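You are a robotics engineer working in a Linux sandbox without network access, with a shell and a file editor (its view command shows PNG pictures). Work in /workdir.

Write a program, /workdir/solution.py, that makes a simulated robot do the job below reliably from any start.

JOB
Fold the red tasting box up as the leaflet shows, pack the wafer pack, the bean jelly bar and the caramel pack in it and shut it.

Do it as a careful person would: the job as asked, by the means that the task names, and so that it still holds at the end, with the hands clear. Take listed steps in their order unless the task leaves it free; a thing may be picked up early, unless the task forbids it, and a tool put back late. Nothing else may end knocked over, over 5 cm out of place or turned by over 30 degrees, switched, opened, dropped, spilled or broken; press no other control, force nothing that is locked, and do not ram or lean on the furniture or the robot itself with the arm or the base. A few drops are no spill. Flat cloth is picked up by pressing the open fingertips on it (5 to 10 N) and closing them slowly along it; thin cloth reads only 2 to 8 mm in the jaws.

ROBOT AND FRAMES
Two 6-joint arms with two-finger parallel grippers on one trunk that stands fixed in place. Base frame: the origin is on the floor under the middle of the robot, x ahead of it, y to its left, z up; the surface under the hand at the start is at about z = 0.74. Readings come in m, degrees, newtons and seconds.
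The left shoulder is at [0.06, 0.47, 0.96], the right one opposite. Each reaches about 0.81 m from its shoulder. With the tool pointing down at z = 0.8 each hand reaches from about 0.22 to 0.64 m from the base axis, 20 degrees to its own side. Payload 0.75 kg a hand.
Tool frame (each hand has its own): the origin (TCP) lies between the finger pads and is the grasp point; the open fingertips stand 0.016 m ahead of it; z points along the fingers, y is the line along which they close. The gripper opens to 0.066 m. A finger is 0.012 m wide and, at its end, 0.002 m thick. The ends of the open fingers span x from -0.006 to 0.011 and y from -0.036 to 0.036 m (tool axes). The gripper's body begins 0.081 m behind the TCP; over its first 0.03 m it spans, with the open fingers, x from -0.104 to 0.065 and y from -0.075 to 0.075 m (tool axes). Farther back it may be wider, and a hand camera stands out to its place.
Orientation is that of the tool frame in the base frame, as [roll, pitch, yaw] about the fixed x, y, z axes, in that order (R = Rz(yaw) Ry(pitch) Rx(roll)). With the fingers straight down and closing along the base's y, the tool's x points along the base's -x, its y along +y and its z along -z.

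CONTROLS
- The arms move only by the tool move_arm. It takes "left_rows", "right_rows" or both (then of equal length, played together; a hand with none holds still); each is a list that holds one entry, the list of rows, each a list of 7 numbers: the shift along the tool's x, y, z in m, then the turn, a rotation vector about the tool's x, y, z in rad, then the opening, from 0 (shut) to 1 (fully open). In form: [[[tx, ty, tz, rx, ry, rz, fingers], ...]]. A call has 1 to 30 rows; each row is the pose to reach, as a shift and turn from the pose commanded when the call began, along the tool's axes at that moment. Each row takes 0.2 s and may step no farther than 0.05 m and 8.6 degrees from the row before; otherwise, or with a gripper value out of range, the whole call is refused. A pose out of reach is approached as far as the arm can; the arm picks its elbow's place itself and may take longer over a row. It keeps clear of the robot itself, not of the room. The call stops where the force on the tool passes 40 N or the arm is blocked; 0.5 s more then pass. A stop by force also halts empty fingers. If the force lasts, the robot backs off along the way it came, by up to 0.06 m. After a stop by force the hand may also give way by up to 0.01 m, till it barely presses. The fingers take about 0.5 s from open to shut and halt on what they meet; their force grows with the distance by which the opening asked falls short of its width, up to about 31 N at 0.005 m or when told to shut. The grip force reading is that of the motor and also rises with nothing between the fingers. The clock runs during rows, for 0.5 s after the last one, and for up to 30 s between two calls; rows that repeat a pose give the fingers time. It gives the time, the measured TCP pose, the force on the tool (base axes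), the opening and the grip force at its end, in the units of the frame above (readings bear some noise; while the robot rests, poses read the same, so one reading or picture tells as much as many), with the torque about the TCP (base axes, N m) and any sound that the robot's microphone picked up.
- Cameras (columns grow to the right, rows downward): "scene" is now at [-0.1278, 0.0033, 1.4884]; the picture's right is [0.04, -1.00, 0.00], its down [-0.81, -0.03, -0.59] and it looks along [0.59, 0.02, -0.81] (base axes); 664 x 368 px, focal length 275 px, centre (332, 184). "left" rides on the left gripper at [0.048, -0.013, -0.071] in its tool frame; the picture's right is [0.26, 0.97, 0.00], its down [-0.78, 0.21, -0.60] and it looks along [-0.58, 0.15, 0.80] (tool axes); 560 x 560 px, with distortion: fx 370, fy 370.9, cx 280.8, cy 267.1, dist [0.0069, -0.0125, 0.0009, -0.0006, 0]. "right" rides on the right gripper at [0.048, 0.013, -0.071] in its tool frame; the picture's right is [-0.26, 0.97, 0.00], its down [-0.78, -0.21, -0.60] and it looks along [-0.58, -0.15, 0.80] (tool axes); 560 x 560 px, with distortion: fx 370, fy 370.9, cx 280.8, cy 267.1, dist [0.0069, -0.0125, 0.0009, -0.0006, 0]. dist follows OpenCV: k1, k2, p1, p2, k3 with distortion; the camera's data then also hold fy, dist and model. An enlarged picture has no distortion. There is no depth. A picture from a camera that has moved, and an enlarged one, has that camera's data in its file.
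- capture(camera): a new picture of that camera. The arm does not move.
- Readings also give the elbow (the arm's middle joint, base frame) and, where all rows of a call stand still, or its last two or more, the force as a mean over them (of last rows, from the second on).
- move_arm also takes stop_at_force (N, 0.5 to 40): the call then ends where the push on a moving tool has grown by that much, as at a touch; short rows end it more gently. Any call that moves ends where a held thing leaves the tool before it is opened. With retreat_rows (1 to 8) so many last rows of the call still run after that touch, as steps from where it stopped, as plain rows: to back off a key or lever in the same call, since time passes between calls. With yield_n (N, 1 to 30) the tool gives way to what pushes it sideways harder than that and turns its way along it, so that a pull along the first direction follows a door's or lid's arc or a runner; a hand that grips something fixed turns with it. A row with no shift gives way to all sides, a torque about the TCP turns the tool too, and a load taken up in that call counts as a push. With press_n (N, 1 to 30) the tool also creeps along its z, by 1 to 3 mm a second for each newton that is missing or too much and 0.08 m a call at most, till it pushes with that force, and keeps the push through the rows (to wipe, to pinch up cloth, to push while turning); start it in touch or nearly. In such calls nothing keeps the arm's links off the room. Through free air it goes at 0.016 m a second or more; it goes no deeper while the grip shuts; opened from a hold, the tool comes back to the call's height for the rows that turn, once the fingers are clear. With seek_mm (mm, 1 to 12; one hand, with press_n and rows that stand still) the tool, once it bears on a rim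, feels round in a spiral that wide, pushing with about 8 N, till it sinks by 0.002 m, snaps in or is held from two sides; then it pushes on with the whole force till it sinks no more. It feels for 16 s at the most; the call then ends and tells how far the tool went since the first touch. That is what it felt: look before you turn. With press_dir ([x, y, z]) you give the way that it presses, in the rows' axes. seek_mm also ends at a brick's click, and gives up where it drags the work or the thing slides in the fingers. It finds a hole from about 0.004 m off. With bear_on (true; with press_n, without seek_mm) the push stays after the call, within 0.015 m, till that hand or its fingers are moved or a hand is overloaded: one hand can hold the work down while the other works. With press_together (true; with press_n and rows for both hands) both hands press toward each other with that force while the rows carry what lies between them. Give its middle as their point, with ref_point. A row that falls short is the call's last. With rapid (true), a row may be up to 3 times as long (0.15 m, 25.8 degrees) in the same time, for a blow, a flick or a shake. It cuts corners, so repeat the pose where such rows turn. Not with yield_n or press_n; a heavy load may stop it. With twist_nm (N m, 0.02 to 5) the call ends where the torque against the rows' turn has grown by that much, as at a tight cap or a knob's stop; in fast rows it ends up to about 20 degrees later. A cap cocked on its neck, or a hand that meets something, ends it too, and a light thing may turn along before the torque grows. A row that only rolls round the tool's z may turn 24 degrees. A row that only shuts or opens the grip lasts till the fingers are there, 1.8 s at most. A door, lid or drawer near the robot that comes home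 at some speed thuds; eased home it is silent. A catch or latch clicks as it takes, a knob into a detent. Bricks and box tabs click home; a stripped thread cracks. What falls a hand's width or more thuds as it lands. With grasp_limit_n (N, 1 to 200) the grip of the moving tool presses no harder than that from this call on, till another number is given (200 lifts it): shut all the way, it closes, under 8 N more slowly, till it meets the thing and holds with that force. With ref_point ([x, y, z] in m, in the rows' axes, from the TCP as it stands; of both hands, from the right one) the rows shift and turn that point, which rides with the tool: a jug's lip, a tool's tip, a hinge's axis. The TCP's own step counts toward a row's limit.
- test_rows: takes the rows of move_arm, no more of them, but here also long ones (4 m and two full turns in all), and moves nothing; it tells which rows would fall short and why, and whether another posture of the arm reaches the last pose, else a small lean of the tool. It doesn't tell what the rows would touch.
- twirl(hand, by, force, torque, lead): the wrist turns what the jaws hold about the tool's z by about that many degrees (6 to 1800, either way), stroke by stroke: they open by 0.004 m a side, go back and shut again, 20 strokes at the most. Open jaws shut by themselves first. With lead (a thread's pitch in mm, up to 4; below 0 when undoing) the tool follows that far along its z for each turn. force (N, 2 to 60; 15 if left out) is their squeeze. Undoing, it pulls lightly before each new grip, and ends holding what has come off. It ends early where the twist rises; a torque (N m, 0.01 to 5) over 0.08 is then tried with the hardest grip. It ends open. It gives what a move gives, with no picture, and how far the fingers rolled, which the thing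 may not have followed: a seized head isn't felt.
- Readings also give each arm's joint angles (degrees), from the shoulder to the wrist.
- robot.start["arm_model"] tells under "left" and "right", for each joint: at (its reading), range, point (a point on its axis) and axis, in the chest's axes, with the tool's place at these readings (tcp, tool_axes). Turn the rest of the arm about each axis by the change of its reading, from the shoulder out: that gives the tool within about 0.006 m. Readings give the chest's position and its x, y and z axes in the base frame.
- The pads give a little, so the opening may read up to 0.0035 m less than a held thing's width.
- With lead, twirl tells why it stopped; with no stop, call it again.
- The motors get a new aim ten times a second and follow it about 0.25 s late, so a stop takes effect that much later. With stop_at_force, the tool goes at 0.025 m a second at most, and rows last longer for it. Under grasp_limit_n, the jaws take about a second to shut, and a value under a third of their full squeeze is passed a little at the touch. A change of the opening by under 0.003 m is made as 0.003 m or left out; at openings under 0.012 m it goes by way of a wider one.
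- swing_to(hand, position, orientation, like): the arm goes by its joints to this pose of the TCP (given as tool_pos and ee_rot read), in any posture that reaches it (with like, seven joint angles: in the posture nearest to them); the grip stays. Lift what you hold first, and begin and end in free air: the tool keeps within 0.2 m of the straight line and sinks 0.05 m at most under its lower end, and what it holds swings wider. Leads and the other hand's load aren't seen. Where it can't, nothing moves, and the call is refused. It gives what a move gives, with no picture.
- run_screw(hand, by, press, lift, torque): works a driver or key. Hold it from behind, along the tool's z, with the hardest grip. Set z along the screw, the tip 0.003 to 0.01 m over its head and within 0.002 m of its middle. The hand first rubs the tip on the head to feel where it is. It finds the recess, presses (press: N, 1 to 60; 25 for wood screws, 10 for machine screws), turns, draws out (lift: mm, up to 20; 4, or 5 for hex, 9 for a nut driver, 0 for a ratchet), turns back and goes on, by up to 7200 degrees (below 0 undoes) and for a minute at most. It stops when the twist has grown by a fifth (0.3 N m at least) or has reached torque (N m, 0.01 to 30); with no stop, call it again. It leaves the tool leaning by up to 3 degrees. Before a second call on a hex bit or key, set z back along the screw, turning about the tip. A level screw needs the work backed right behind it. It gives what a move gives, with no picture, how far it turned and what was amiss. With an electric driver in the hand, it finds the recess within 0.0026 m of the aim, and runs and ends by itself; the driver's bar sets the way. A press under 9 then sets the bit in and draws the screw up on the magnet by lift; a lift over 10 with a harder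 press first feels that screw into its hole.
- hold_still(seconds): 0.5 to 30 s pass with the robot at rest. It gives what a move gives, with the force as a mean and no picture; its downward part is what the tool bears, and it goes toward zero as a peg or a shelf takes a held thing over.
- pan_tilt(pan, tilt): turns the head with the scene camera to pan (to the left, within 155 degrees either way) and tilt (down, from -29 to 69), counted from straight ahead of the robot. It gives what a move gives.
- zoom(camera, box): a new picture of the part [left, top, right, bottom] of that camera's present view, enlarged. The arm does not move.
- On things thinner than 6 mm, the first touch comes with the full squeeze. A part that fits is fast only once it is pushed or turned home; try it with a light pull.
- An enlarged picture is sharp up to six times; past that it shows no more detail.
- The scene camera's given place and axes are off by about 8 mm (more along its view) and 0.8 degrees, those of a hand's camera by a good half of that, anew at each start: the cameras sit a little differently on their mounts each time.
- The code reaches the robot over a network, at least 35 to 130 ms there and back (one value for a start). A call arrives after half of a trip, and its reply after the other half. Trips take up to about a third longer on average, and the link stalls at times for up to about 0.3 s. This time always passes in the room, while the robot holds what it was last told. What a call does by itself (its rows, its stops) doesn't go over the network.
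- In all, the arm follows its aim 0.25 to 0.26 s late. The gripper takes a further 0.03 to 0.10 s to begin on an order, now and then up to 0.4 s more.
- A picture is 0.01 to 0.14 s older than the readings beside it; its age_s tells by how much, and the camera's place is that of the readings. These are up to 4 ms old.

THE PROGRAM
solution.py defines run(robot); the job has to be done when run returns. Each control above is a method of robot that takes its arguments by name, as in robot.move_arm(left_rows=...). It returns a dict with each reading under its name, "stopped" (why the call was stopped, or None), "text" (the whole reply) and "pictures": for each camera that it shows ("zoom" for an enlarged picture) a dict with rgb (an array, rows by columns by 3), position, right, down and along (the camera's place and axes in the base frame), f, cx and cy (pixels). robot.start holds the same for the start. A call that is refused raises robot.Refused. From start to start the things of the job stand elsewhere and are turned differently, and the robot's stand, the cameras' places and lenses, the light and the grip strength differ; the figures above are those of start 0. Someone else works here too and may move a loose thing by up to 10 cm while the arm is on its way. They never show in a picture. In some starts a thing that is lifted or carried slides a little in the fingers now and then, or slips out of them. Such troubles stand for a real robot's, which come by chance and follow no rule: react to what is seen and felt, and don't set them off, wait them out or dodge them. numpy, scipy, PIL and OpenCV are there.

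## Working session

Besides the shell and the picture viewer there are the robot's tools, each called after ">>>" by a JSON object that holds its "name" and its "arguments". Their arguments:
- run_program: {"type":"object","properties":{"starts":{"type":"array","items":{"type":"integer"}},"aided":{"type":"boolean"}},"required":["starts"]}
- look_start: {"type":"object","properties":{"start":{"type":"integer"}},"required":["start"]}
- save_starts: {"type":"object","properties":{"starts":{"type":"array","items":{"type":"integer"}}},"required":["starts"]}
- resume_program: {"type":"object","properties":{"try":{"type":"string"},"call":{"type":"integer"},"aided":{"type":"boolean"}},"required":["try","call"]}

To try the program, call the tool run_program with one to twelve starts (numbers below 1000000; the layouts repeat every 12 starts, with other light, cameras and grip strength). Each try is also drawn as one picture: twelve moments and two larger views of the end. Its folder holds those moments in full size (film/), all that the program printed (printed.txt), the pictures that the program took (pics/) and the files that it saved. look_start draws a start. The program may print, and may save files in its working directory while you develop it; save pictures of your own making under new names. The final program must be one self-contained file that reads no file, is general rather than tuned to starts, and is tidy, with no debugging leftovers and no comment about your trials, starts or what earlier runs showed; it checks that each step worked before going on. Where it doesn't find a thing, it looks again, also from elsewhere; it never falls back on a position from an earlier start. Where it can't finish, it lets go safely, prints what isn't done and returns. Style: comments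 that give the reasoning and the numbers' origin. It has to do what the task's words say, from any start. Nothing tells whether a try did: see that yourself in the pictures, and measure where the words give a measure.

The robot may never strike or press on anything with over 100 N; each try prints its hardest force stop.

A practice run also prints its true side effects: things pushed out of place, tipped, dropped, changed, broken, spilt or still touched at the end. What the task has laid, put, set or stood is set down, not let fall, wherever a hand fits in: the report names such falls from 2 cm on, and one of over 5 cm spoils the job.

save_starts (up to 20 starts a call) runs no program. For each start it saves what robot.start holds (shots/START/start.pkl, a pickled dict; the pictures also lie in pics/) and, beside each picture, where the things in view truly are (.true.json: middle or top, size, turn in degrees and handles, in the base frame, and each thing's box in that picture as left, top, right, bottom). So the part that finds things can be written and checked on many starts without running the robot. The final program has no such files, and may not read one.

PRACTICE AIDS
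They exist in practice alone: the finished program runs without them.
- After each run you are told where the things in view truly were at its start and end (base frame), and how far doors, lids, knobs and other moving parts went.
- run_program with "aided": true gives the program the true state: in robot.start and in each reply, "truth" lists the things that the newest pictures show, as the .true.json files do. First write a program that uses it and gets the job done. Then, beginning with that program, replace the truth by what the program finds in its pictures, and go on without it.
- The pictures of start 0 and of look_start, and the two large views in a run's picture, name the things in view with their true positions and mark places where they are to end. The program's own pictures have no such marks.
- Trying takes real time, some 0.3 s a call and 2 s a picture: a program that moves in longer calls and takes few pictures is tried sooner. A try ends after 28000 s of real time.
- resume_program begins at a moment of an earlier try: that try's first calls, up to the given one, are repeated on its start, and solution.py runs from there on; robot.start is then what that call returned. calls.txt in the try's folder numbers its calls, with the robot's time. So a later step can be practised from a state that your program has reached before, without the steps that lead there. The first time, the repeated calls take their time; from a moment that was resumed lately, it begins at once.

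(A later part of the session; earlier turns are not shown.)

```bash
cd /workdir && cat src/50_fold*
```

```text
# ---------------------------------------------------------------- moving the box

# The near side has to be 0.28 m ahead for a hand to get behind it past the robot's trunk.
NEAR_SIDE_PLACE = (0.425, 0.02, 0)
# Here both hands reach the rest of the box with their fingers upright.
WORK_PLACE = (0.365, 0.015, 0)


def drag(bench, goal):
    """Slide the flat blank under the fingertips of both hands."""
    paths = {}
    for hand, v in (("left", 230), ("right", -150)):
        start, end = (pressing(box, -20, v, -box.R[:, 0], gap=0.02) for box in (bench.box, goal))
        # The soft arms trail a dragged load by about 6 mm.
        beyond = end.moved(0.006 * unit(end.p - start.p))
        paths[hand] = [start.moved(0.015 * Z), start, start.pushing(-4 * Z), beyond.pushing(-4 * Z),
                       end, end.moved(0.015 * Z)]
    bench.enter(**{hand: path[0] for hand, path in paths.items()})
    bench.rig.move(**paths, step=0.012)


def shift(bench, place):
    """Slide the box to a place: by a side wall if one stands in reach, else under the fingertips."""
    box = bench.box
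    goal = bench.expected = Box(*place, box.angles)
    side, s = ("near side", -1) if box.p[0] > 0.35 else ("far side", 1)
    if box[side] < 70:
        drag(bench, goal)
        return
    hand, sign = ("left", 1) if box.p[1] > 0 else ("right", -1)
    pinch, upright = Pinch(side, (138 * s, 0, 0), -s * X, -s * sign * Z), {side: max(88, box[side])}
    start, end = pinch.at(box.folded(upright), 0.04), pinch.at(goal.folded(upright))
    bench.enter(**{hand: start.backed(0.025)})
    bench.grip(hand, start)
    bench.rig.move_hand(hand, end, step=0.015, turn=4)
    bench.rig.settle(hand)
    bench.rig.move_hand(hand, end)
    bench.release(hand, back=0.025)


# ---------------------------------------------------------------- pushing panels up

def angles_of(box, creases):
    return {name: box[name] for name in creases}


def sprung_back(start, top):
    return {name: max(start[name], at_rest(angle)) for name, angle in top.items()}


def prise(bench, hand, pad, start, top, push, turn):
    """Lift a flat panel by the friction of a fingertip on its cut edge; return its new rest.

    No fingertip gets under card that lies flat. The crease resists with 3 to 5 N at the
    edge, which takes a push of some 15 N along the panel, and even so the tip slips off
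    at 25 to 30 degrees. The set that remains is enough for a deeper seat the next time.
    """
    seat, inward = pad.at(start), -pad.outward
    bench.braced(hand, [pad.at(start, 4, 3), pad.at(start, 3).pushing(-5 * Z)]
                 + [seat.pushing(share * push * inward - 4 * Z) for share in (0.2, 0.6, 1)], step=0.01)

    def carried(angles, lengthwise, square):
        risen = pad.slope(angles) - pad.slope(start)
        return pad.carried(start, angles, turn * min(30, risen)).pushing(pad.force(angles, lengthwise, square))

    way = steps(start, top, 7)
    bench.braced(hand, [carried(angles, push, min(3, 1.5 * n)) for n, angles in enumerate(way, 1)], turn=8)
    held = bench.rig.grip_force(hand) > 2
    bench.rig.wait(4)
    # The panel trails the finger by about 4 degrees.
    rest = sprung_back(start, {name: angle - 4 for name, angle in top.items()})
    way = steps(top, rest, 7)
    eased = [carried(angles, held * lengthwise, 0) for angles, lengthwise in zip(way, np.linspace(0.7 * push, 2, len(way)))]
    bench.braced(hand, eased + [eased[-1].moved(-0.008 * inward).pushing(0), pad.at(rest, 8, 4)], turn=8)
    return rest


def sweep(bench, hand, pad, start, stages, seconds, last_push=3.5):
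    """Push a panel that stands off the table through these stages, and ease it back."""
    slope = pad.slope(start)
    # While the panel is low, only friction keeps its edge on the pad.
    push = np.interp(slope, (8, 20, 60), (14, 7, 2))
    bench.braced(hand, [pad.at(start, 6), pad.at(start, 3).pushing(-3 * (slope < 12) * Z),
                        pad.at(start).pushing(-push * pad.outward)], step=0.01)
    way = [angles for a, b in zip([start, *stages], stages) for angles in steps(a, b, 8)]
    path = [pad.at(a).pushing(pad.force(a, np.interp(pad.slope(a), (20, 70), (push, 0)), 3.5)) for a in way]
    bench.braced(hand, path + [path[-1].pushing(pad.force(way[-1], 0, last_push))])
    bench.rig.wait(seconds)
    free = pad.slope(sprung_back(start, way[-1])) - 12
    back = [angles for angles in way[::-1] if pad.slope(angles) > free]
    bench.braced(hand, [pad.at(angles) for angles in back] + [pad.at(back[-1], 6), pad.at(back[-1], 6, 30)])


# ---------------------------------------------------------------- the leaflet's steps

def sign_of(panel):
    return -1 if panel.startswith("near") else 1


def side_hands(box, side, offset):
    """The hand that pushes a side, its pad, and the other hand's pose, `offset` mm off the push.

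    The two hands lean apart, each toward its own shoulder.
    """
    s = sign_of(side)
    hand, v, camera = ("left", 40, -box.R[:, 1]) if s > 0 else ("right", 0, box.R[:, 1])
    pad = Pad(box, side, (140.8 * s, v), s * X, camera, 12)
    return hand, pad, pressing(box, -25 * s, v - s * offset, -camera, 30)


def start_side(bench, side):
    """Bend a flat side up by some 20 degrees. The hard push would turn a box held far off its line."""
    hand, pad, holder = side_hands(bench.box, side, 15)
    rest = {side: max(0, bench.box[side])}
    bench.expect({side: 22})
    bench.enter_holding(hand, pad.at(rest, 7, 12), holder, 19)
    if rest[side] < 6:
        rest = prise(bench, hand, pad, rest, {side: 27}, 16, 0.5)
    prise(bench, hand, pad, rest, {side: 55}, 12, 0)
    bench.unpress(OTHER[hand])


def fold_side(bench, side):
    """Fold a side over as far as its ears let it, 142 degrees, so that it stays upright."""
    hand, pad, holder = side_hands(bench.box, side, 50)
    start = angles_of(bench.box, [side])
    bench.expect({side: 85})
    bench.enter_holding(hand, pad.at(start, 7, 12), holder, 16)
    sweep(bench, hand, pad, start, [{side: 148}], 25, last_push=8)
    bench.unpress(OTHER[hand])


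def fold_ear(bench, ear):
    """Pinch an ear and turn it in. Its side is held upright by the same grip."""
    box, s = bench.box, sign_of(ear)
    side = ear.split()[0] + " side"
    if "back" in ear:
        hand, k, lean, holder = "left", 1, 0, pressing(box, 0, -60, box.R[:, 1], 33, 0.04)
    else:
        # The lean keeps the right wrist clear of the trunk; the holder has the back ears behind it.
        hand, k, lean, holder = "right", -1, 8, pressing(box, 0, 48, -box.R[:, 1], 20, 0.02)
    pinch = Pinch(ear, (138 * s, 114 * k, 0), toward(-s * X, k * Y, lean), -k * Z)
    start, top, rest = ({side: 88, ear: angle} for angle in (box[ear], 147, at_rest(147)))
    first = pinch.at(box.folded(start), 0.05)
    bench.expect(rest)
    bench.enter_holding(hand, first.backed(0.025), holder, 10)
    bench.grip(hand, first, 20)
    bench.bend(hand, pinch, box, start, top, rest, 8)
    bench.release(hand, back=0.024)
    bench.unpress(OTHER[hand])


def front_at(*angles):
    return dict(zip(("front", "rim", "inner"), angles))


def front_holder(box):
    return pressing(box, 0, 62, -box.R[:, 1], 15, 0.02)


def raise_front(bench):
    """Push the front wall up by the edge of the inner wall; its three creases share the bend."""
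    box = bench.box
    pad, start = Pad(box, "inner", (0, -183.8), -Y, -box.R[:, 0]), angles_of(box, front_at(0, 0, 0))
    stages = [front_at(30, 20, 18), front_at(60, 25, 22), front_at(88, 32, 28)]
    bench.expect(sprung_back(start, stages[-1]))
    bench.enter_holding("right", pad.at(start, 7, 12), front_holder(box), 19)
    if pad.slope(start) < 6:
        start = prise(bench, "right", pad, start, front_at(7, 19, 17), 16, 0.7)
    sweep(bench, "right", pad, start, [a for a in stages if a["front"] > start["front"]], 3)
    bench.unpress("left")


def roll_front(bench):
    """Roll the inner wall over the ears with one finger, then squeeze it home with both."""
    box, rig = bench.box, bench.rig
    V = box.R[:, 1]

    def upright(tilt):
        return tool(toward(-Z, -V, tilt), V)

    def rolling(angles):
        # The finger at +y touches the inner wall 42 mm from its crease. As the wall comes
        # down, the hand straightens and the other finger closes in on the front wall.
        rolled, state = sum(angles.values()), box.folded(angles)
        tilt = np.interp(rolled, (173, 209, 231, 248), (-25, -15, -5, 2))
        gap = np.interp(rolled, (136, 173, 209, 231, 248), (52, 60, 60, 48, 34)) * MM
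        pose = Pose.with_tip(state.at(0, -179.5, 0, "inner"), upright(tilt), gap, 1)
        normal = state.frames()["inner"][0][:, 2]
        return against(pose, 1, state, "inner").pushing(np.interp(rolled, (60, 90, 200), (1, 3, 4.5)) * normal)

    def squeezing(v, tilt):
        return Pose.with_tip(box.at(0, v, 12), upright(tilt), 0)

    # The creases give way one after another: the front's first, the inner wall's last.
    start = angles_of(box, front_at(0, 0, 0))
    stages = [front_at(88, 26, 22), front_at(88, 60, 25), front_at(88, 95, 26), front_at(89, 97, 45)]
    stages = [a for a in stages if sum(a.values()) > sum(start.values())] + [front_at(89, 97, 62)]
    bench.expect(front_at(90, 81, 98))
    if box["front"] < 80:
        touch = rolling(start)
        first = touch.moved(-0.01 * unit(touch.force)).pushing(0)
        bench.enter_holding("right", first.moved(0.02 * Z), front_holder(box), 14)
        rig.clicks = 0
        rig.move_hand("right", first, *(rolling(angles) for a, b in zip([start, *stages], stages)
                                        for angles in steps(a, b, 9)))
    else:
        first = squeezing(-70, 2).opened(0.05)
        bench.enter_holding("right", first.backed(0.05), front_holder(box), 14)
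        rig.move_hand("right", first)
    rig.move_hand("right", *[squeezing(-73, 2).pushing(-4 * V - 3 * Z)] * 3)
    # The tabs jam on the floor just short of their slots; rocking the wall walks them in.
    for _ in range(4):
        for tilt in (-12, 4):
            rig.move_hand("right", *[squeezing(-77, tilt)] * 2, turn=4)
        if rig.clicks >= 2:
            break
    rig.move_hand("right", *[squeezing(-77, 0).pushing(-6 * Z)] * 2)
    bench.release("right", 0.026, 0.05)
    bench.unpress("left")


WINGS = ("near wing", "far wing")
LID_BEND = 128      # as far as a pinched wing or flap turns before the hand meets the lid


def fold_lid_parts(bench):
    """Tip the box up by its front wall, so that the wings and the flap can be pinched.

    They are too short and stiff to be prised off the table.
    """
    box, rig = bench.box, bench.rig
    wall, tilt, rest = Pinch("floor", (0, -78, 32), -Z, Y), 35, 0.6 * (LID_BEND - 12)
    parts = [name for name in (*WINGS, "flap") if box[name] < 50]

    def tipped(degrees, angles=()):
        # In the air the lid sags under its own weight.
        sagging = min(1, degrees / 8)
        return box.tilted(degrees).folded({"back": box["back"] - 2 * sagging, "lid": box["lid"] - sagging, **dict(angles)})

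    def take(pinch):
        first = pinch.at(tipped(tilt), 0.06)
        rig.park("left")
        bench.enter(check=False, left=first.backed(0.08))
        bench.grip("left", first)

    bench.expect(dict.fromkeys(parts, rest))
    bench.enter(right=wall.at(box, 0.04).backed(0.04))
    bench.grip("right", wall.at(box, 0.04))
    try:
        rig.move_hand("right", *(wall.at(box.tilted(a)).pushing(-3 * Z) for a in range(5, tilt + 1, 5)))
        for wing in set(parts) & set(WINGS):
            s = sign_of(wing)
            pinch = Pinch(wing, (116 * s, 254, 0), toward(-Y, -s * X, 15), -Z)
            take(pinch)
            bench.bend("left", pinch, tipped(tilt), {wing: box[wing]}, {wing: LID_BEND}, {wing: rest}, 5)
            bench.release("left", back=0.09)
        if "flap" in parts:
            pinch = Pinch("flap", (0, 318, 0), -Y, -Z)
            take(pinch)
            # The box comes down while the flap goes up, which keeps the wrist in its range.
            angles = np.linspace(max(0, box["flap"]), 90, 13)[1:]
            tilts = np.interp(angles, (0, 30, 60, 90), (tilt, 20, 8, 0))
            rig.move(left=[pinch.at(tipped(t, {"flap": a})) for t, a in zip(tilts, angles)],
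                     right=[wall.at(box.tilted(t)).pushing(-3 * Z) for t in tilts], turn=8)
            bench.bend("left", pinch, box, {"flap": 90}, {"flap": LID_BEND}, {"flap": rest}, 5)
            bench.release("left")
    except Hitch:
        bench.release("left", FULL_GAP, 0.09)
        raise
    finally:
        now = np.degrees(np.arccos(min(1, -rig.goal("right").R[2, 2])))
        rig.move_hand("right", *(wall.at(box.tilted(a)) for a in np.linspace(now, 0, 8)))
    bench.release("right", 0.04)


def overbend_wing(bench, wing):
    """Press a wing on to 155 degrees, so that it stays just past upright and clears the side."""
    box, s = bench.box, sign_of(wing)
    V = box.R[:, 1]
    pad, start = Pad(box, wing, (128 * s, 225), s * X, -V), angles_of(box, [wing])
    bench.expect({wing: 92})
    bench.enter_holding("left", pad.at(start, 7, 12), pressing(box, 0, 40, -V, -10), 14)
    sweep(bench, "left", pad, start, [{wing: 155}], 12)
    bench.unpress("right")


def raise_back(bench):
    """Lift the lid by a wing until the back wall is upright. It stays at about half of that."""
    box = bench.box
    pinch = Pinch("near wing", (-120, 210, 0), toward(X, -Y, 50), Z)
    start, top, rest = ({"near wing": 90, "back": angle} for angle in (box["back"], 90, at_rest(90)))
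    first = pinch.at(box.folded(start), 0.04)
    bench.enter_holding("left", first.backed(0.04), pressing(box, 42, -42, -box.R[:, 1], gap=0.02), 10)
    bench.expect({"back": 43})
    bench.grip("left", first)
    bench.bend("left", pinch, box, start, top, rest, 10, by=6)
    bench.release("left", back=0.05)
    bench.unpress("right")


def shut(bench):
    """Push the lid over with the left hand, then tuck the flap in and press with the right.

    The flap has been left short of upright on purpose: sprung against the front wall,
    it is what keeps the lid down.
    """
    box, rig = bench.box, bench.rig
    U, V, _ = box.R.T

    def pushing_over(angles, out=0):
        # The fingertips slide down the lid as it comes over, to leave its end to the other hand.
        state, R = box.folded(angles), tool(toward(-Z, -V, 40), -U)
        v = 283.6 - np.interp(angles["back"] + angles["lid"], (100, 150), (20, 85))
        pose = against(Pose.with_tip(state.at(0, v, 0, "lid"), R, 0.05), 1, state, "lid")
        return pose.moved(-out * MM * state.frames()["lid"][0][:, 2])

    def tucking(lid, flap):
        # One fingertip is on the lid and one on the flap, with their crease between them.
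        state = box.folded({"back": 90, "lid": lid, "flap": flap})
        upper, lower = state.at(0, 272.6, -HALF_CARD, "lid"), state.at(0, 306.6, -HALF_CARD, "flap")
        R = tool(np.cross(upper - lower, U) * -np.sign(np.cross(upper - lower, U)[2]), upper - lower)
        return Pose.with_tip(lower, R, np.linalg.norm(upper - lower), -1)

    def closing(lid, gap, side):
        state = box.folded({"back": 90, "lid": lid})
        return Pose.with_tip(state.at(0, 269, -HALF_CARD, "lid"), tool(V - 1.7 * Z, V), gap, side)

    # The lid's crease gives way only once the back wall stands against its ears.
    start, flap = angles_of(box, ("back", "lid")), box["flap"]
    stages = [{"back": back, "lid": max(lid, min(start["lid"], 63))} for back, lid in ((70, 2), (90, 8), (90, 63))]
    way = [angles for a, b in zip([start, *stages], stages) for angles in steps(a, b, 5)]
    rim = Pose.with_tip(box.at(0, -77, 52.5), tool(V - Z, V), 0.004, -1)
    bench.enter_holding("left", pushing_over(start, 12).moved(0.03 * Z), rim, 10)
    bench.expect({"back": 88, "lid": 94, "flap": 86})
    rig.move_hand("left", pushing_over(start, 12), *map(pushing_over, way))
    rig.move_hand("right", rim, rim.backed(0.03), rim.backed(0.03).moved(0.05 * Z - 0.02 * V).opened(0.02),
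                  tucking(62, flap).backed(0.03), tucking(62, flap).backed(0.008), tucking(65, flap), turn=5)
    # With the lid held by the right hand, the left goes to hold the box at its back edge.
    free, back_edge = pushing_over(way[-1], 15), pressing(box, 0, 82, -V, 26, height=48.4)
    rig.move_hand("left", free, free.moved(0.06 * V), back_edge.moved(0.012 * Z))
    rig.settle("left")
    bench.press("left", back_edge, 12)
    for lid, flap, force in ((66, flap + 12, 1.5), (68, 95, 3), (70, 110, 4), (74, 110, 4), (77, 108, 4), (79, 104, 4)):
        rig.move_hand("right", *[tucking(lid, flap).pushing(force * V)] * 2, turn=4)
    for pose, force in ((closing(80, 0.012, 1), 1), (closing(85, 0.004, -1), 3),
                        (closing(90, 0.004, -1), 5), (closing(91, 0.004, -1), 9)):
        rig.move_hand("right", *[pose.pushing(-force * Z)] * 2, turn=4)
    rig.wait(20)
    bench.unpress("left")
    bench.unpress("right")
```

```bash
cd /workdir && cat src/60_pack* src/70_run* dev/spy.py dev/truth.py
```

```text
# ---------------------------------------------------------------- packing

# The packs lie side by side with their lengths along v. Each is lowered where the fingers
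# have room and then slid over; the jelly bar so pushes the wafer pack on toward the wall.
# name: u where it is lowered and u where it is let go, in mm
SLOTS = {"wafer pack": (-35, -43), "bean jelly bar": (20, -9), "caramel pack": (43, 43)}
GRIP_DEPTH = 0.009      # the wedge-shaped fingers take up less room the less deep they reach
GRIP_FORCE = 5          # soft food keeps a dent from 7 N on


def pack_grip(pack, camera, lean, gap):
    """The hand across the pack's middle. It leans along the pack, toward its camera's side."""
    z = toward(-Z, -camera, lean)
    return Pose.with_tip(pack.foot + (pack.size[2] - GRIP_DEPTH) * Z, tool(z, np.cross(z, camera)), gap)


def reach_for(rig, pack):
    """The nearer hand, the end of the pack that faces its shoulder, and the least lean that reaches."""
    hand = "left" if pack.foot[1] > 0.1 else "right"
    camera = pack.along * np.sign(pack.along @ (SHOULDER[hand] - pack.foot))
    for lean in range(0, 46, 5):
        pose = pack_grip(pack, camera, lean, FULL_GAP)
        if np.linalg.norm(pose.p - WRIST_TO_TCP * pose.R[:, 2] - SHOULDER[hand]) < 0.588:
            break
    return hand, camera, lean


def is_packed(bench, name):
    """Whether the pack's wrapper shows inside the walls, and clear of where the wings come down."""
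    view, box = bench.eye.box_view, bench.box
    length, width, height = PACKS[name][0]
    mask = ndimage.binary_opening(pack_colour(view, name), iterations=1)
    points = view.on_plane(np.argwhere(mask)[:, ::-1], TABLE + (2 * HALF_CARD + height) * MM)
    u, v, _ = ((points - box.p) @ box.R / MM).T
    near = (np.abs(u) < 110) & (np.abs(v) < 100)
    pixel = np.linalg.norm(view.p - box.p) / view.f[0] / MM
    if np.count_nonzero(near) * pixel ** 2 < 0.15 * length * width:
        return False
    return np.percentile(np.abs(u[near]), 99) < 88 and np.percentile(np.abs(v[near]), 99) < 80


def put_in(bench, name):
    """Pick a pack up and set it down in its slot."""
    rig, eye, box = bench.rig, bench.eye, bench.box
    pack = eye.find_pack(name)
    if pack is None:
        raise Hitch(f"the {name} is not in sight")
    seen = eye.pack_view
    hand, camera, lean = reach_for(rig, pack)
    grip = pack_grip(pack, camera, lean, FULL_GAP)
    rig.swing(hand, rig.overhead(hand, grip, 0.87))
    rig.move_hand(hand, grip.moved(0.06 * Z), grip.moved(0.02 * Z))
    if eye.has_moved(seen, lambda view: pack_colour(view, name)):
        raise Hitch(f"the {name} has been moved")
    rig.settle(hand)
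    bench.grip(hand, grip, GRIP_FORCE)
    width = rig.width(hand)
    if abs(width - pack.size[1]) > 0.008:
        raise Hitch(f"the {name} is not square in the fingers")
    # The left hand has to cross the raised lid.
    V, height = box.R[:, 1], 0.985 if hand == "left" else 0.86
    lowered, slid = (pack_grip(replace(pack, foot=box.at(u, 3, HALF_CARD)), V if hand == "left" else -V, lean, 0)
                     for u in SLOTS[name])
    lifted = grip.opened(0).moved(0.03 * Z)
    rig.move_hand(hand, lifted, step=0.01)
    rig.move_hand(hand, rig.overhead(hand, lifted, height), rig.overhead(hand, lowered, height),
                  lowered.moved(0.07 * Z))
    rig.settle(hand)
    rig.move_hand(hand, lowered.moved(0.07 * Z), lowered.moved(0.004 * Z), slid.moved(0.004 * Z),
                  slid.pushing(-1.5 * Z), step=0.01)
    free = slid.opened(pack.size[1] + 0.006)
    rig.move_hand(hand, free, free.moved(0.02 * Z), free.moved(0.08 * Z), step=0.015)


# ---------------------------------------------------------------- the job

def bring(bench, place):
    """Have the box within 15 mm of a place, from which all the steps' reaches are reckoned."""
    for _ in range(4):
        if bench.box.distance_to(Box(*place)) < 0.015:
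            return
        bench.attempt(shift, place)
    if bench.box.distance_to(Box(*place)) > 0.03:
        raise GiveUp("the box cannot be brought into reach")


def achieve(bench, aim, done, step, *arguments, place=WORK_PLACE, tries=5):
    """Repeat a step until the scene camera shows that it has taken."""
    for _ in range(tries):
        if done(bench.box):
            return
        bring(bench, place)
        bench.attempt(step, *arguments)
    if not done(bench.box):
        raise GiveUp(aim + " has not worked")


def fold_sides(bench):
    for side, place in (("near side", NEAR_SIDE_PLACE), ("far side", WORK_PLACE)):
        achieve(bench, f"lifting the {side}", lambda box: box[side] > 12, start_side, side, place=place, tries=8)
        achieve(bench, f"folding the {side}", lambda box: box[side] > 78, fold_side, side, place=place)


def fold_ears(bench):
    for ear in ("near back ear", "far back ear", "near front ear", "far front ear"):
        achieve(bench, f"folding the {ear}", lambda box: box[ear] > 72, fold_ear, ear)


def fold_front(bench):
    achieve(bench, "raising the front wall", lambda box: box["front"] > 30, raise_front, tries=8)
    achieve(bench, "locking the front wall", lambda box: box["front"] > 80 and bench.rig.clicks >= 2, roll_front)


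def fold_lid(bench):
    achieve(bench, "folding the wings and the flap",
            lambda box: min(box[name] for name in (*WINGS, "flap")) >= 50, fold_lid_parts)
    for wing in WINGS:
        achieve(bench, f"setting the {wing} upright", lambda box: box[wing] > 85, overbend_wing, wing)
    achieve(bench, "raising the back wall", lambda box: box["back"] > 25, raise_back)


def pack_sweets(bench):
    for name in SLOTS:
        achieve(bench, f"packing the {name}", lambda box: is_packed(bench, name), put_in, name)


def shut_lid(bench):
    achieve(bench, "shutting the lid", lambda box: box["back"] + box["lid"] > 174, shut)


STAGES = {"sides": fold_sides, "ears": fold_ears, "front wall": fold_front, "lid and back wall": fold_lid,
          "packing": pack_sweets, "shutting": shut_lid}


def set_up(rig):
    for hand in HANDS:
        rig.park(hand)
    eye = Eye(rig)
    for _ in range(3):
        try:
            bench = Bench(rig, eye, calibrate(rig, eye))
            bench.look()
            return bench
        except Hitch as hitch:
            print(f"{hitch}; looking again")
    raise GiveUp("the hands cannot be calibrated on the blank")


def run(robot):
    rig, to_do = Rig(robot), dict(STAGES)
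    try:
        bench = set_up(rig)
        for name, stage in STAGES.items():
            stage(bench)
            del to_do[name]
        print("The box is folded, packed and shut.")
    except (GiveUp, Hitch) as reason:
        print(f"Stopped: {reason}. Not done: {', '.join(to_do)}.")
# ---- development logging (not part of the final program)
import pickle,sys,time
class SPY: n=0; truth={}; box=None; lines=[]; marks={}; notes=[]; moved=[]; log=[]
def _absorb(r):
    T=r.get('truth')
    if not T: return
    old=SPY.box; SPY.box=true_box(T,SPY.box)
    for t in T:
        if t['name'] in PACKS or t['name']=='red tasting box': SPY.truth[t['name']]=t
def _packs():
    return ' '.join(f"{n[:2]}{t['centre'][0]*1000:.0f},{t['centre'][1]*1000:.0f},{t['centre'][2]*1000-740:.0f},{t['yaw']:.0f}"+(f"t{t['tilt']}" if t.get('tilt',0)>3 else '') for n,t in SPY.truth.items() if n in PACKS)
def note(*a):
    s=' '.join(map(str,a)); SPY.lines.append('## '+s); print(s)
_call=Rig.call
def _spied(rig,control,**k):
    f=sys._getframe(1); names=[]
    while f and f.f_code.co_name not in('attempt','run'):
        if f.f_code.co_name not in('move','move_hand','call','_spied'): names.append(f.f_code.co_name)
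        f=f.f_back
    try: r=_call(rig,control,**k)
    finally: SPY.n+=1
    old,oldp=SPY.box,_packs(); _absorb(r); s=f"{SPY.n} {'<'.join(names[:2])}"
    for h in HANDS:
        if h+'_rows' in k or k.get('hand')==h:
            a=rig.arms[h]; p,R=true_pose(h,rig.joints(h),a.errors); e=np.round((p-a.goal.p)*1000).astype(int)
            s+=f" {h[0].upper()} e{e[0]},{e[1]},{e[2]} w{rig.width(h)*1000:.1f} g{rig.grip_force(h):.1f} F{np.linalg.norm(rig.reply[h+'_contact_force']):.0f}"
    if SPY.box:
        if old: s+=' | '+brief(SPY.box,old,0.7)
        if _packs()!=oldp: s+=' | '+_packs()
    for key in('stopped','heard'):
        if r.get(key): s+=f' {key}: {r[key]}'
    for key in r:
        if 'reach' in key: s+=f' {key}: {r[key]}'
    SPY.lines.append(s); SPY.log.append((SPY.n,control,{h:a.goal.__dict__ for h,a in rig.arms.items()},{a:b for a,b in r.items() if a not in('pictures','text')}))
    return r
Rig.call=_spied
_look=Bench.look
def _looked(b):
    old=b.box; t=time.process_time(); _look(b); t=time.process_time()-t; s=f'{SPY.n} {getattr(b,"last","")}>{brief(b.box,old,4)}'
    if SPY.box:
        e=b.box.place-SPY.box.place; bad=[f'{SHORT[n]}{b.box[n]-SPY.box[n]:+.0f}' for n in CREASES if abs(b.box[n]-SPY.box[n])>3.5]
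        if np.hypot(*e[:2])>0.002 or abs(e[2])>0.7: bad.append(f'{e[0]*1000:+.1f},{e[1]*1000:+.1f},{e[2]:+.1f}')
        if bad: s+=' ERR '+' '.join(bad)
    note(s); SPY.lines.append(f'cpu {t:.0f}')
    SPY.marks[SPY.n]=dict(place=b.box.place.tolist(),angles={k:float(v) for k,v in b.box.angles.items()},errors={h:a.errors.tolist() for h,a in b.rig.arms.items()},eye=b.eye.error.tolist(),clicks=b.rig.clicks)
Bench.look=_looked
_attempt=Bench.attempt
def _attempted(b,step,*a):
    b.last=step.__name__[:10]; SPY.lines.append(f'== {step.__name__} {a}'); _attempt(b,step,*a)
Bench.attempt=_attempted
RESUME=None; ONLY=None
_set_up=set_up
def set_up(rig):
    _absorb(rig.robot.start)
    if not RESUME: return _set_up(rig)
    SPY.n=RESUME['n']; rig.clicks=RESUME['clicks']
    for h in HANDS: rig.arms[h].errors=np.array(RESUME['errors'][h])
    rig.restart()
    for h in HANDS: rig.swing(h,Pose(PARKING[h]+0.005*Z,tool(-Z,Y),0))
    eye=Eye.__new__(Eye); eye.rig,eye.pattern,eye.error=rig,Pattern(),np.array(RESUME['eye']); eye.whole=View(rig.call('capture',camera='scene')['pictures']['scene'])
    b=Bench(rig,eye,Box(*RESUME['place'],RESUME['angles'])); b.look(); return b
_run=run
def run(robot):
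    if ONLY:
        for i,k in enumerate(list(STAGES)):
            if not ONLY[0]<=i<=ONLY[1]: del STAGES[k]
    try: _run(robot)
    finally:
        open('log.txt','w').write('\n'.join(SPY.lines)); pickle.dump(SPY.marks,open('marks.pkl','wb')); pickle.dump(SPY.log,open('log.pkl','wb'))
_TRUE={'left side':'near side','right side':'far side','left back ear':'near back ear','right back ear':'far back ear','left front ear':'near front ear','right front ear':'far front ear','front wall':'front','wall top':'rim','inner wall':'inner','back wall':'back','lid':'lid','left lid wing':'near wing','right lid wing':'far wing','lid flap':'flap'}
_MID={'near side':(-91.5,0),'far side':(91.5,0),'near back ear':(-116.8,78.2),'far back ear':(116.8,78.2),'near front ear':(-116.8,-78.2),'far front ear':(116.8,-78.2),'front':(0,-81.5),'rim':(0,-130.6),'inner':(0,-137.5),'back':(0,81.5),'lid':(0,130.6),'near wing':(-87.1,207.4),'far wing':(87.1,207.4),'flap':(0,283.6)}
SHORT=dict(zip(CREASES,'N F nb fb nf ff fr rim in bk lid nw fw fl'.split()))
def true_box(truth,old=None):
    b=Box(0,0,0,old.angles if old else None); piv={}
    for t in truth:
        n=_TRUE.get(t['name'][16:])
        if n: b.angles[n]=t['now']; piv[n]=t['pivot']
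    if len(piv)<3: return Box(*old.place,b.angles) if old else None
    A=np.array([b.at(*_MID[n],0,n)[:2] for n in piv]); B=np.array([v[:2] for v in piv.values()]); a=A-A.mean(0); c=B-B.mean(0)
    th=np.degrees(np.arctan2((a[:,0]*c[:,1]-a[:,1]*c[:,0]).sum(),(a*c).sum()))
    return Box(*(B.mean(0)-turned(Z,th)[:2,:2]@A.mean(0)),th,b.angles)
def brief(b,other=None,tol=1.5):
    x,y,w=b.place
    return f'{x*1000:.0f},{y*1000:.0f},{w:.1f} '+' '.join(f'{SHORT[n]}={a:.0f}' for n,a in b.angles.items() if abs(a-(other[n] if other else 0))>tol)
```

```bash
cd /workdir && cat src/30_sight*
```

```text
# ---------------------------------------------------------------- seeing the box

class View:
    """A picture and its camera. The lenses' distortion is under half a pixel and is left out."""

    def __init__(self, picture):
        self.rgb = picture["rgb"].astype(np.float32)
        self.p = np.array(picture["position"], float)
        self.R = Rotation.from_matrix(np.transpose([picture[k] for k in ("right", "down", "along")])).as_matrix()
        self.f = np.array([picture["f"], picture.get("fy", picture["f"])])
        self.centre = np.array([picture["cx"], picture["cy"]]) - 0.5

    def corrected(self, error):
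        """The view with its camera shifted by error[:3] and turned by error[3:] (base axes)."""
        other = copy.copy(self)
        other.p, other.R = self.p + error[:3], rotation(error[3:]) @ self.R
        return other

    def project(self, points):
        local = (points - self.p) @ self.R
        return self.centre + self.f * local[..., :2] / local[..., 2:]

    def on_plane(self, pixels, height):
        """Where the rays of these pixels meet a level plane."""
        rays = np.insert((pixels - self.centre) / self.f, 2, 1, axis=-1) @ self.R.T
        return self.p + rays * (height - self.p[2]) / np.minimum(rays[..., 2:], -0.05)

    def redness(self):
        """1 on the card's faces, 0 on its cut edges and the table, 0.5 at their border."""
        chroma = (self.rgb[..., 0] - self.rgb[..., 1]) / (self.rgb.sum(axis=2) + 20)
        red = chroma[chroma > 0.15]
        if red.size < 500:
            return np.zeros_like(chroma)
        # Half card and half bright table give 0.45 of the card's chroma.
        return np.interp(chroma / np.median(red), (0.05, 0.45, 0.9), (0, 0.5, 1)).astype(np.float32)


def largest_blob(mask):
    joined = cv2.morphologyEx(mask.astype(np.uint8), cv2.MORPH_CLOSE, np.ones((7, 7), np.uint8))
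    count, labels, stats, _ = cv2.connectedComponentsWithStats(joined)
    if count < 2:
        return np.zeros(mask.shape, bool)
    return labels == 1 + np.argmax(stats[1:, cv2.CC_STAT_AREA])


def centroid(image):
    return np.array(ndimage.center_of_mass(image))[::-1]


def jacobian(residuals, deltas):
    """Central differences with steps of about a pixel, which the default ones would not see."""
    return lambda x: np.column_stack([(residuals(x + d) - residuals(x - d)) / (2 * d.sum())
                                      for d in np.diag(deltas)])


class Pattern:
    """The cutting pattern as maps (4 cells to the mm) and as short pieces of cut edge."""
    CELLS, CORNER = 4, np.array([-250, -330])

    def __init__(self):
        self.outlines = [np.array(panel[3], float) for panel in PANELS.values()]
        self.panel = np.zeros((800 * self.CELLS, 500 * self.CELLS), np.uint8)
        slots = [np.array(SLOT, float), np.array(mirrored(SLOT), float)]
        for number, outline in [*enumerate(self.outlines, 1), *((0, slot) for slot in slots)]:
            cv2.fillPoly(self.panel, [np.round(16 * self.cell(outline)).astype(np.int32)], number, shift=4)
        card = (self.panel > 0).astype(np.uint8)
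        self.distance = (cv2.distanceTransform(1 - card, cv2.DIST_L2, 5)
                         - cv2.distanceTransform(card, cv2.DIST_L2, 5)) / self.CELLS
        pieces = [(0, np.insert(slot, 2, HALF_CARD, axis=1), Z) for slot in slots]
        for number, outline in enumerate(self.outlines):
            for a, b in zip(outline, np.roll(outline, -1, axis=0)):
                outward = unit([b[1] - a[1], a[0] - b[0], 0])
                ends = np.linspace(a, b, 2 + int(np.linalg.norm(b - a) / 8))
                for c, d in zip(ends, ends[1:]):
                    if self.panel_at((c + d) / 2 + outward[:2]) == 0:
                        # The red of the faces bleeds over half of the edge's thickness.
                        corners = [(*c, -0.7), (*d, -0.7), (*d, 0.7), (*c, 0.7)]
                        pieces.append((number, corners, outward))
        self.owner, self.pieces, self.outward = (np.array(column) for column in zip(*pieces))

    def cell(self, points):
        return (points - self.CORNER) * self.CELLS - 0.5

    def panel_at(self, points):
        cell = np.clip(np.round(self.cell(points)), 0, np.array(self.panel.shape[::-1]) - 1).astype(int)
        return self.panel[cell[..., 1], cell[..., 0]]

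    def distance_at(self, points):
        """Millimetres from the blank's outline, below 0 inside it."""
        return ndimage.map_coordinates(self.distance, self.cell(points).T[::-1], order=1, mode="nearest")

    def draw(self, box, view):
        """The redness that this box would show: all faces, less the cut edges in sight."""
        R, p = (np.array(column) for column in zip(*box.frames().values()))
        height, width = view.rgb.shape[:2]
        canvas = np.zeros((2 * height, 2 * width), np.uint8)

        def fine(points):
            return np.round(16 * (2 * view.project(points) + 0.5)).astype(np.int32)

        for i, outline in enumerate(self.outlines):
            for face in (-HALF_CARD, HALF_CARD):
                corners = p[i] + np.insert(outline, 2, face, axis=1) @ R[i].T * MM
                cv2.fillPoly(canvas, [fine(corners)], 255, shift=4)
        pieces = p[self.owner, None] + np.einsum("nij,nkj->nki", R[self.owner], self.pieces) * MM
        middles = pieces.mean(axis=1)
        facing = np.einsum("nij,nj,ni->n", R[self.owner], self.outward, view.p - middles) > 0
        # A piece is hidden where its ray to the camera passes through another panel.
        start = np.einsum("kij,nki->nkj", R, middles[facing, None] - p) / MM
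        end = np.einsum("kij,ki->kj", R, view.p - p) / MM
        share = start[..., 2:] / (start[..., 2:] - end[:, 2:])
        crossed = self.panel_at((start + share * (end - start))[..., :2]) == np.arange(1, len(R) + 1)
        crossed &= (share[..., 0] > 0) & (share[..., 0] < 1) & (self.owner[facing, None] != np.arange(len(R)))
        cv2.fillPoly(canvas, list(fine(pieces[facing][~crossed.any(axis=1)])), 0, shift=4)
        return cv2.resize(canvas, (width, height), interpolation=cv2.INTER_AREA).astype(np.float32) / 255


class BoxFit:
    """Finds the box's place and crease angles that best explain one scene picture."""

    def __init__(self, pattern, view):
        self.pattern, self.view = pattern, view
        redness = view.redness()
        # The leaflet's drawings are red too, but they are small and apart from the box.
        self.blob = largest_blob(redness > 0.5)
        self.seen = redness * ndimage.binary_dilation(self.blob, iterations=3)
        # A pack says nothing about the card that it hides.
        packs = np.any([pack_colour(view, name) for name in PACKS], axis=0).astype(np.uint8)
        packs = cv2.morphologyEx(cv2.morphologyEx(packs, cv2.MORPH_OPEN, np.ones((3, 3), np.uint8)),
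                                 cv2.MORPH_CLOSE, np.ones((21, 21), np.uint8))
        self.weight = 1 - cv2.dilate(packs, np.ones((5, 5), np.uint8)).astype(np.float32)

    def difference(self, box, blur=1.0):
        return cv2.GaussianBlur((self.pattern.draw(box, self.view) - self.seen) * self.weight, (0, 0), blur)

    def cost(self, box, blur=1.0):
        return cv2.norm(self.difference(box, blur), cv2.NORM_L2SQR)

    def mismatch(self, box):
        """The share of the box's picture that is not explained, thin lines apart."""
        return np.count_nonzero(np.abs(self.difference(box, 2.0)) > 0.5) / max(1, np.count_nonzero(self.blob))

    def relocate(self, box, turns):
        """Try these turns of the box, each with its centroid laid on the one seen."""
        tried = []
        for turn in turns:
            place = box.place + [0, 0, turn]
            for _ in range(2):
                drawn = self.pattern.draw(Box(*place, box.angles), self.view)
                seen, now = self.view.on_plane(np.array([centroid(self.seen), centroid(drawn + 1e-9)]), TABLE)
                place[:2] += (seen - now)[:2]
            tried.append(Box(*place, box.angles))
        return min(tried, key=lambda b: self.cost(b, 4.0))

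    def scan(self, box, creases):
        """Try each of these creases over its whole range, the others staying as they are.

        A panel can show nearly the same outline at two angles, so the best three
        valleys are each searched to the bottom, and the one expected gets a head start.
        """
        for name in creases:
            def cost(angle, blur=1.0):
                return self.cost(box.folded({name: angle}), blur) + 0.3 * abs(angle - box[name])
            angles = np.arange(-4, 125, 4)
            costs = np.array([cost(angle, 2.0) for angle in angles])
            valleys = [i for i in np.argsort(costs) if costs[i] <= costs[max(0, i - 1):i + 2].min()][:3]
            close = [box[name]] + [angles[i] + k for i in valleys for k in range(-3, 4)]
            box = box.folded({name: float(min(close, key=cost))})
        return box

    def refine(self, box, blur, creases=CREASES):
        """Gauss-Newton steps; a weak spring keeps hidden creases at their present angle."""
        start = np.array([*box.place, *(box[name] for name in creases)])
        deltas = blur * np.array([MM, MM, 0.4] + [2.0] * len(creases))
        spring = np.array([0, 0, 0] + [0.1] * len(creases)) * deltas ** 2

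        def made(x):
            return Box(*x[:3], {**box.angles, **dict(zip(creases, x[3:]))})

        def image(x):
            return self.difference(made(x), blur).ravel()

        def total(x):
            return self.cost(made(x), blur) + spring @ ((x - start) / deltas) ** 2

        x = start
        for _ in range(4):
            J = np.array([(image(x + d) - image(x - d)) / 2 for d in np.diag(deltas)])
            step = -np.linalg.solve(J @ J.T + np.diag(spring + 1e-3), J @ image(x) + spring * (x - start) / deltas)
            x = min((x + k * step * deltas for k in (0, 0.5, 1, 2)), key=total)
            if np.abs(step).max() < 0.15:
                break
        return made(x)

    def fit(self, guess, creases):
        """The box near this guess; the creases named may have any angle."""
        nearest = self.refine(self.refine(self.refine(guess, 4.0, creases), 2.0), 1.0)
        if not creases:
            return nearest
        tried = [nearest]
        for box in (guess, nearest):
            box = self.refine(self.scan(box, creases), 2.5, creases)
            tried.append(self.refine(self.refine(self.scan(box, creases), 2.0), 1.0))
        return min(tried, key=self.cost)


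def camera_error(pattern, view, blank, spread, expected=(0,) * 6):
    """The camera's error that lays the flat blank's outline on the one seen.

    `spread` is how far its place and direction may be from those expected. Returns the
    error, its information matrix and the outline's median misfit in pixels.
    """
    red = (cv2.GaussianBlur(view.redness(), (0, 0), 0.8) > 0.5).astype(np.uint8)
    # The black fingers hide part of the card, and their edges are not its outline.
    dark = ((view.rgb.max(axis=2) < 75) & (red == 0)).astype(np.uint8)
    usable = cv2.dilate(cv2.morphologyEx(dark, cv2.MORPH_OPEN, np.ones((9, 9), np.uint8)),
                        np.ones((15, 15), np.uint8)) == 0
    usable = np.pad(usable[4:-4, 4:-4], 4)
    contours = [c[:, 0] for c in cv2.findContours(red, cv2.RETR_LIST, cv2.CHAIN_APPROX_NONE)[0] if len(c) > 60]
    outline = np.vstack(contours + [np.zeros((0, 2), int)])
    outline = outline[usable[outline[:, 1], outline[:, 0]]]
    if len(outline) < 200:
        return np.zeros(6), np.zeros((6, 6)), np.inf
    grid = 8 * np.argwhere(usable[::8, ::8])[:, ::-1]
    inside = 2.0 * red[grid[:, 1], grid[:, 0]] - 1
    spread = np.repeat(spread, 3)

    def misfit(error, pixels):
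        moved = view.corrected(error)
        points = moved.on_plane(pixels, TABLE + 2 * HALF_CARD * MM)
        scale = moved.f[0] * MM / ((points - moved.p) @ moved.R[:, 2])
        return pattern.distance_at(((points - blank.p) @ blank.R)[:, :2] / MM) * scale

    def by_area(error):
        return np.r_[np.maximum(misfit(error, grid) * inside, 0), 4 * (error - expected) / spread]

    def by_outline(error):
        return np.r_[misfit(error, outline), 0.5 * (error - expected) / spread]

    # The areas pull in from afar; the outline then gives the precision.
    error, deltas = np.array(expected, float), [2e-4] * 3 + [5e-4] * 3
    for residuals, scale in ((by_area, 15), (by_outline, 5), (by_outline, 1.5)):
        error = least_squares(residuals, error, jacobian(residuals, deltas), loss="cauchy",
                              f_scale=scale, x_scale=spread, max_nfev=30).x
    rest = np.abs(by_outline(error))
    J = jacobian(by_outline, deltas)(error)[rest < 2]
    # Neighbouring outline pixels err alike: about twenty of them count as one.
    return error, J.T @ J / 20, np.median(rest)


# ---------------------------------------------------------------- seeing the packs

# name: length, width and height in mm; the wrapper's range of hue and its least saturation
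PACKS = {
    "wafer pack": ((125, 46, 21), (38, 62, 0.48)),
    "bean jelly bar": ((110, 34, 20), (80, 155, 0.30)),
    "caramel pack": ((85, 44, 19), (195, 240, 0.30)),
}


def pack_colour(view, name):
    hue, saturation, value = cv2.split(cv2.cvtColor(view.rgb, cv2.COLOR_RGB2HSV))
    low, high, least = PACKS[name][1]
    return (hue > low) & (hue < high) & (saturation > least) & (value > 30)


@dataclass
class Pack:
    """A pack: the middle of its underside, the turn of its length, and its size as it lies."""
    foot: np.ndarray
    yaw: float
    size: np.ndarray
    misfit: float = 0.0

    @property
    def along(self):
        return toward(X, Y, self.yaw)

    def corners(self):
        unit_box = np.array([(x, y, z) for x in (-0.5, 0.5) for y in (-0.5, 0.5) for z in (0, 1)])
        return self.foot + (unit_box * self.size) @ turned(Z, self.yaw).T


def fit_pack(view, pixels, size, height):
    """The block of this size, lying at this height, whose picture has these pixels' hull."""
    directions = np.array([toward(X, Y, a)[:2] for a in range(0, 360, 10)]).T
    reach = (pixels @ directions).max(axis=0)
    points = view.on_plane(pixels, height + size[2] / 2)[:, :2]
    along = np.linalg.eigh(np.cov(points.T))[1][:, 1]
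    per_pixel = np.linalg.norm(view.p - [*points[0], height]) / view.f[0] / MM

    def made(x):
        return Pack(np.array([x[0] * MM, x[1] * MM, height]), x[2], size)

    def residuals(x):
        # x[3] is how much of the border the colour test takes away.
        drawn = (view.project(made(x).corners()) @ directions).max(axis=0)
        return np.r_[(drawn - reach) * per_pixel - x[3], 3 * (x[3] - 0.5 * per_pixel)]

    start = [*points.mean(axis=0) / MM, np.degrees(np.arctan2(along[1], along[0])), 0]
    result = least_squares(residuals, start, loss="soft_l1", f_scale=0.7)
    return replace(made(result.x), misfit=np.abs(result.fun).mean())


def packs_in(view, name, height):
    """Each patch of this pack's colour, fitted as the pack lying flat or on its side."""
    length, width, thickness = np.array(PACKS[name][0]) * MM
    pixel = np.linalg.norm(view.p - view.on_plane(np.array(view.rgb.shape[1::-1]) / 2, height)) / view.f[0]
    # Thin lines of the same hue go; the patches that the print leaves are joined.
    mask = pack_colour(view, name).astype(np.uint8)
    mask = cv2.morphologyEx(mask, cv2.MORPH_OPEN, np.ones((2 + int(0.0015 / pixel),) * 2, np.uint8)) & mask
    joined = cv2.dilate(mask, np.ones((1 + int(0.008 / pixel),) * 2, np.uint8))
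    count, labels = cv2.connectedComponents(joined)
    found = []
    for label in range(1, count):
        pixels = np.argwhere((labels == label) & (mask > 0))[:, ::-1].astype(float)
        if 0.12 < len(pixels) * pixel ** 2 / (length * width) < 2.5:
            found += [fit_pack(view, pixels, np.array(size), height)
                      for size in ((length, width, thickness), (length, thickness, width))]
    return found


class Eye:
    """The scene camera, turned once toward the work and then left alone."""

    def __init__(self, rig):
        self.rig, self.pattern, self.error = rig, Pattern(), np.zeros(6)
        self.box_view = self.pack_view = None
        line = np.array([0.42, 0.08, TABLE]) - rig.robot.start["pictures"]["scene"]["position"]
        rig.call("pan_tilt", pan=float(np.degrees(np.arctan2(line[1], line[0]))),
                 tilt=float(np.degrees(np.arctan2(-line[2], np.hypot(*line[:2])))))
        self.whole = View(rig.call("capture", camera="scene")["pictures"]["scene"])

    def zoom(self, point, half_width):
        whole = self.whole.corrected(self.error)
        size = np.array(whole.rgb.shape[1::-1])
        half = size * min(0.5, half_width * whole.f[0] / ((point - whole.p) @ whole.R[:, 2]) / size[0])
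        middle = np.clip(whole.project(point), half, size - half)
        return self.window([*(middle - half).tolist(), *(middle + half).tolist()])

    def window(self, corners):
        view = View(self.rig.call("zoom", camera="scene", box=corners)["pictures"]["zoom"])
        view.corners = corners
        return view.corrected(self.error)

    def overview(self):
        """All of the table that the hands can reach."""
        return self.zoom(np.array([0.46, 0.08, TABLE]), 0.62)

    def find_blank(self):
        fit = BoxFit(self.pattern, self.overview())
        if np.count_nonzero(fit.blob) < 2000:
            raise Hitch("the blank is not in sight")
        blank = Box(*fit.view.on_plane(centroid(fit.seen), TABLE)[:2], 0)
        blank = fit.refine(fit.relocate(blank, range(-180, 180, 10)), 3.0, [])
        fit = BoxFit(self.pattern, self.zoom(blank.at(0, 70), 0.36))
        blank = fit.refine(blank, 2.0, [])
        if fit.mismatch(blank) > 0.05:
            raise Hitch("the red thing in sight is not the flat blank")
        return blank

    def calibrate(self, blank):
        """Correct the camera so that it sees the flat blank where it is known to be."""
        view = self.zoom(blank.at(0, 70), 0.34)
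        error = camera_error(self.pattern, view, blank, (0.010, np.radians(0.8)))[0]
        self.error = np.r_[self.error[:3] + error[:3], rotation_vector(rotation(error[3:]) @ rotation(self.error[3:]))]

    def measure(self, guesses, creases):
        """The box as it is now. It is near one of the guesses, but for these creases."""
        for _ in range(3):
            aimed = guesses[0]
            self.box_view = self.zoom(aimed.at(0, 70, 20), 0.34)
            fit = BoxFit(self.pattern, self.box_view)
            if np.count_nonzero(fit.blob) < 2000:
                fit = BoxFit(self.pattern, self.overview())
                if np.count_nonzero(fit.blob) < 500:
                    raise GiveUp("the box is no longer in sight")
            box = min((fit.fit(guess, creases) for guess in guesses), key=fit.cost)
            if fit.mismatch(box) > 0.01:
                moved = [fit.fit(fit.relocate(guess, range(-60, 61, 6)), creases) for guess in guesses]
                box = min(box, *moved, key=fit.cost)
            if fit.mismatch(box) > 0.01:
                box = min(box, fit.fit(box, CREASES), key=fit.cost)
            if box.distance_to(aimed) < 0.05:
                break
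            guesses = [box]
        return box

    def has_moved(self, before, colour):
        """Whether a thing's colour now shows where it did not. The hands can only hide some."""
        then, now = colour(before), colour(self.window(before.corners))
        new = now & ~ndimage.binary_dilation(ndimage.binary_closing(then, iterations=4) | then, iterations=4)
        return np.count_nonzero(ndimage.binary_opening(new, iterations=1)) > 120

    def find_pack(self, name, height=TABLE):
        """The pack on the part of the table that is in reach, or None."""
        def in_reach(pack):
            return (pack.foot[0] > 0.2 and pack.foot[1] > -0.45
                    and min(np.linalg.norm((pack.foot - s)[:2]) for s in SHOULDER.values()) < 0.85)
        rough = [pack for pack in packs_in(self.overview(), name, height) if in_reach(pack)]
        for guess in sorted(rough, key=lambda pack: pack.misfit)[:3]:
            pack = self.find_pack_near(name, guess.foot)
            if pack:
                return pack
        return None

    def find_pack_near(self, name, foot):
        self.pack_view = self.zoom(foot, 0.2)
        near = [pack for pack in packs_in(self.pack_view, name, foot[2])
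                if pack.misfit < 3.5 and np.linalg.norm(pack.foot - foot) < 0.08]
        return min(near, key=lambda pack: pack.misfit, default=None)
```

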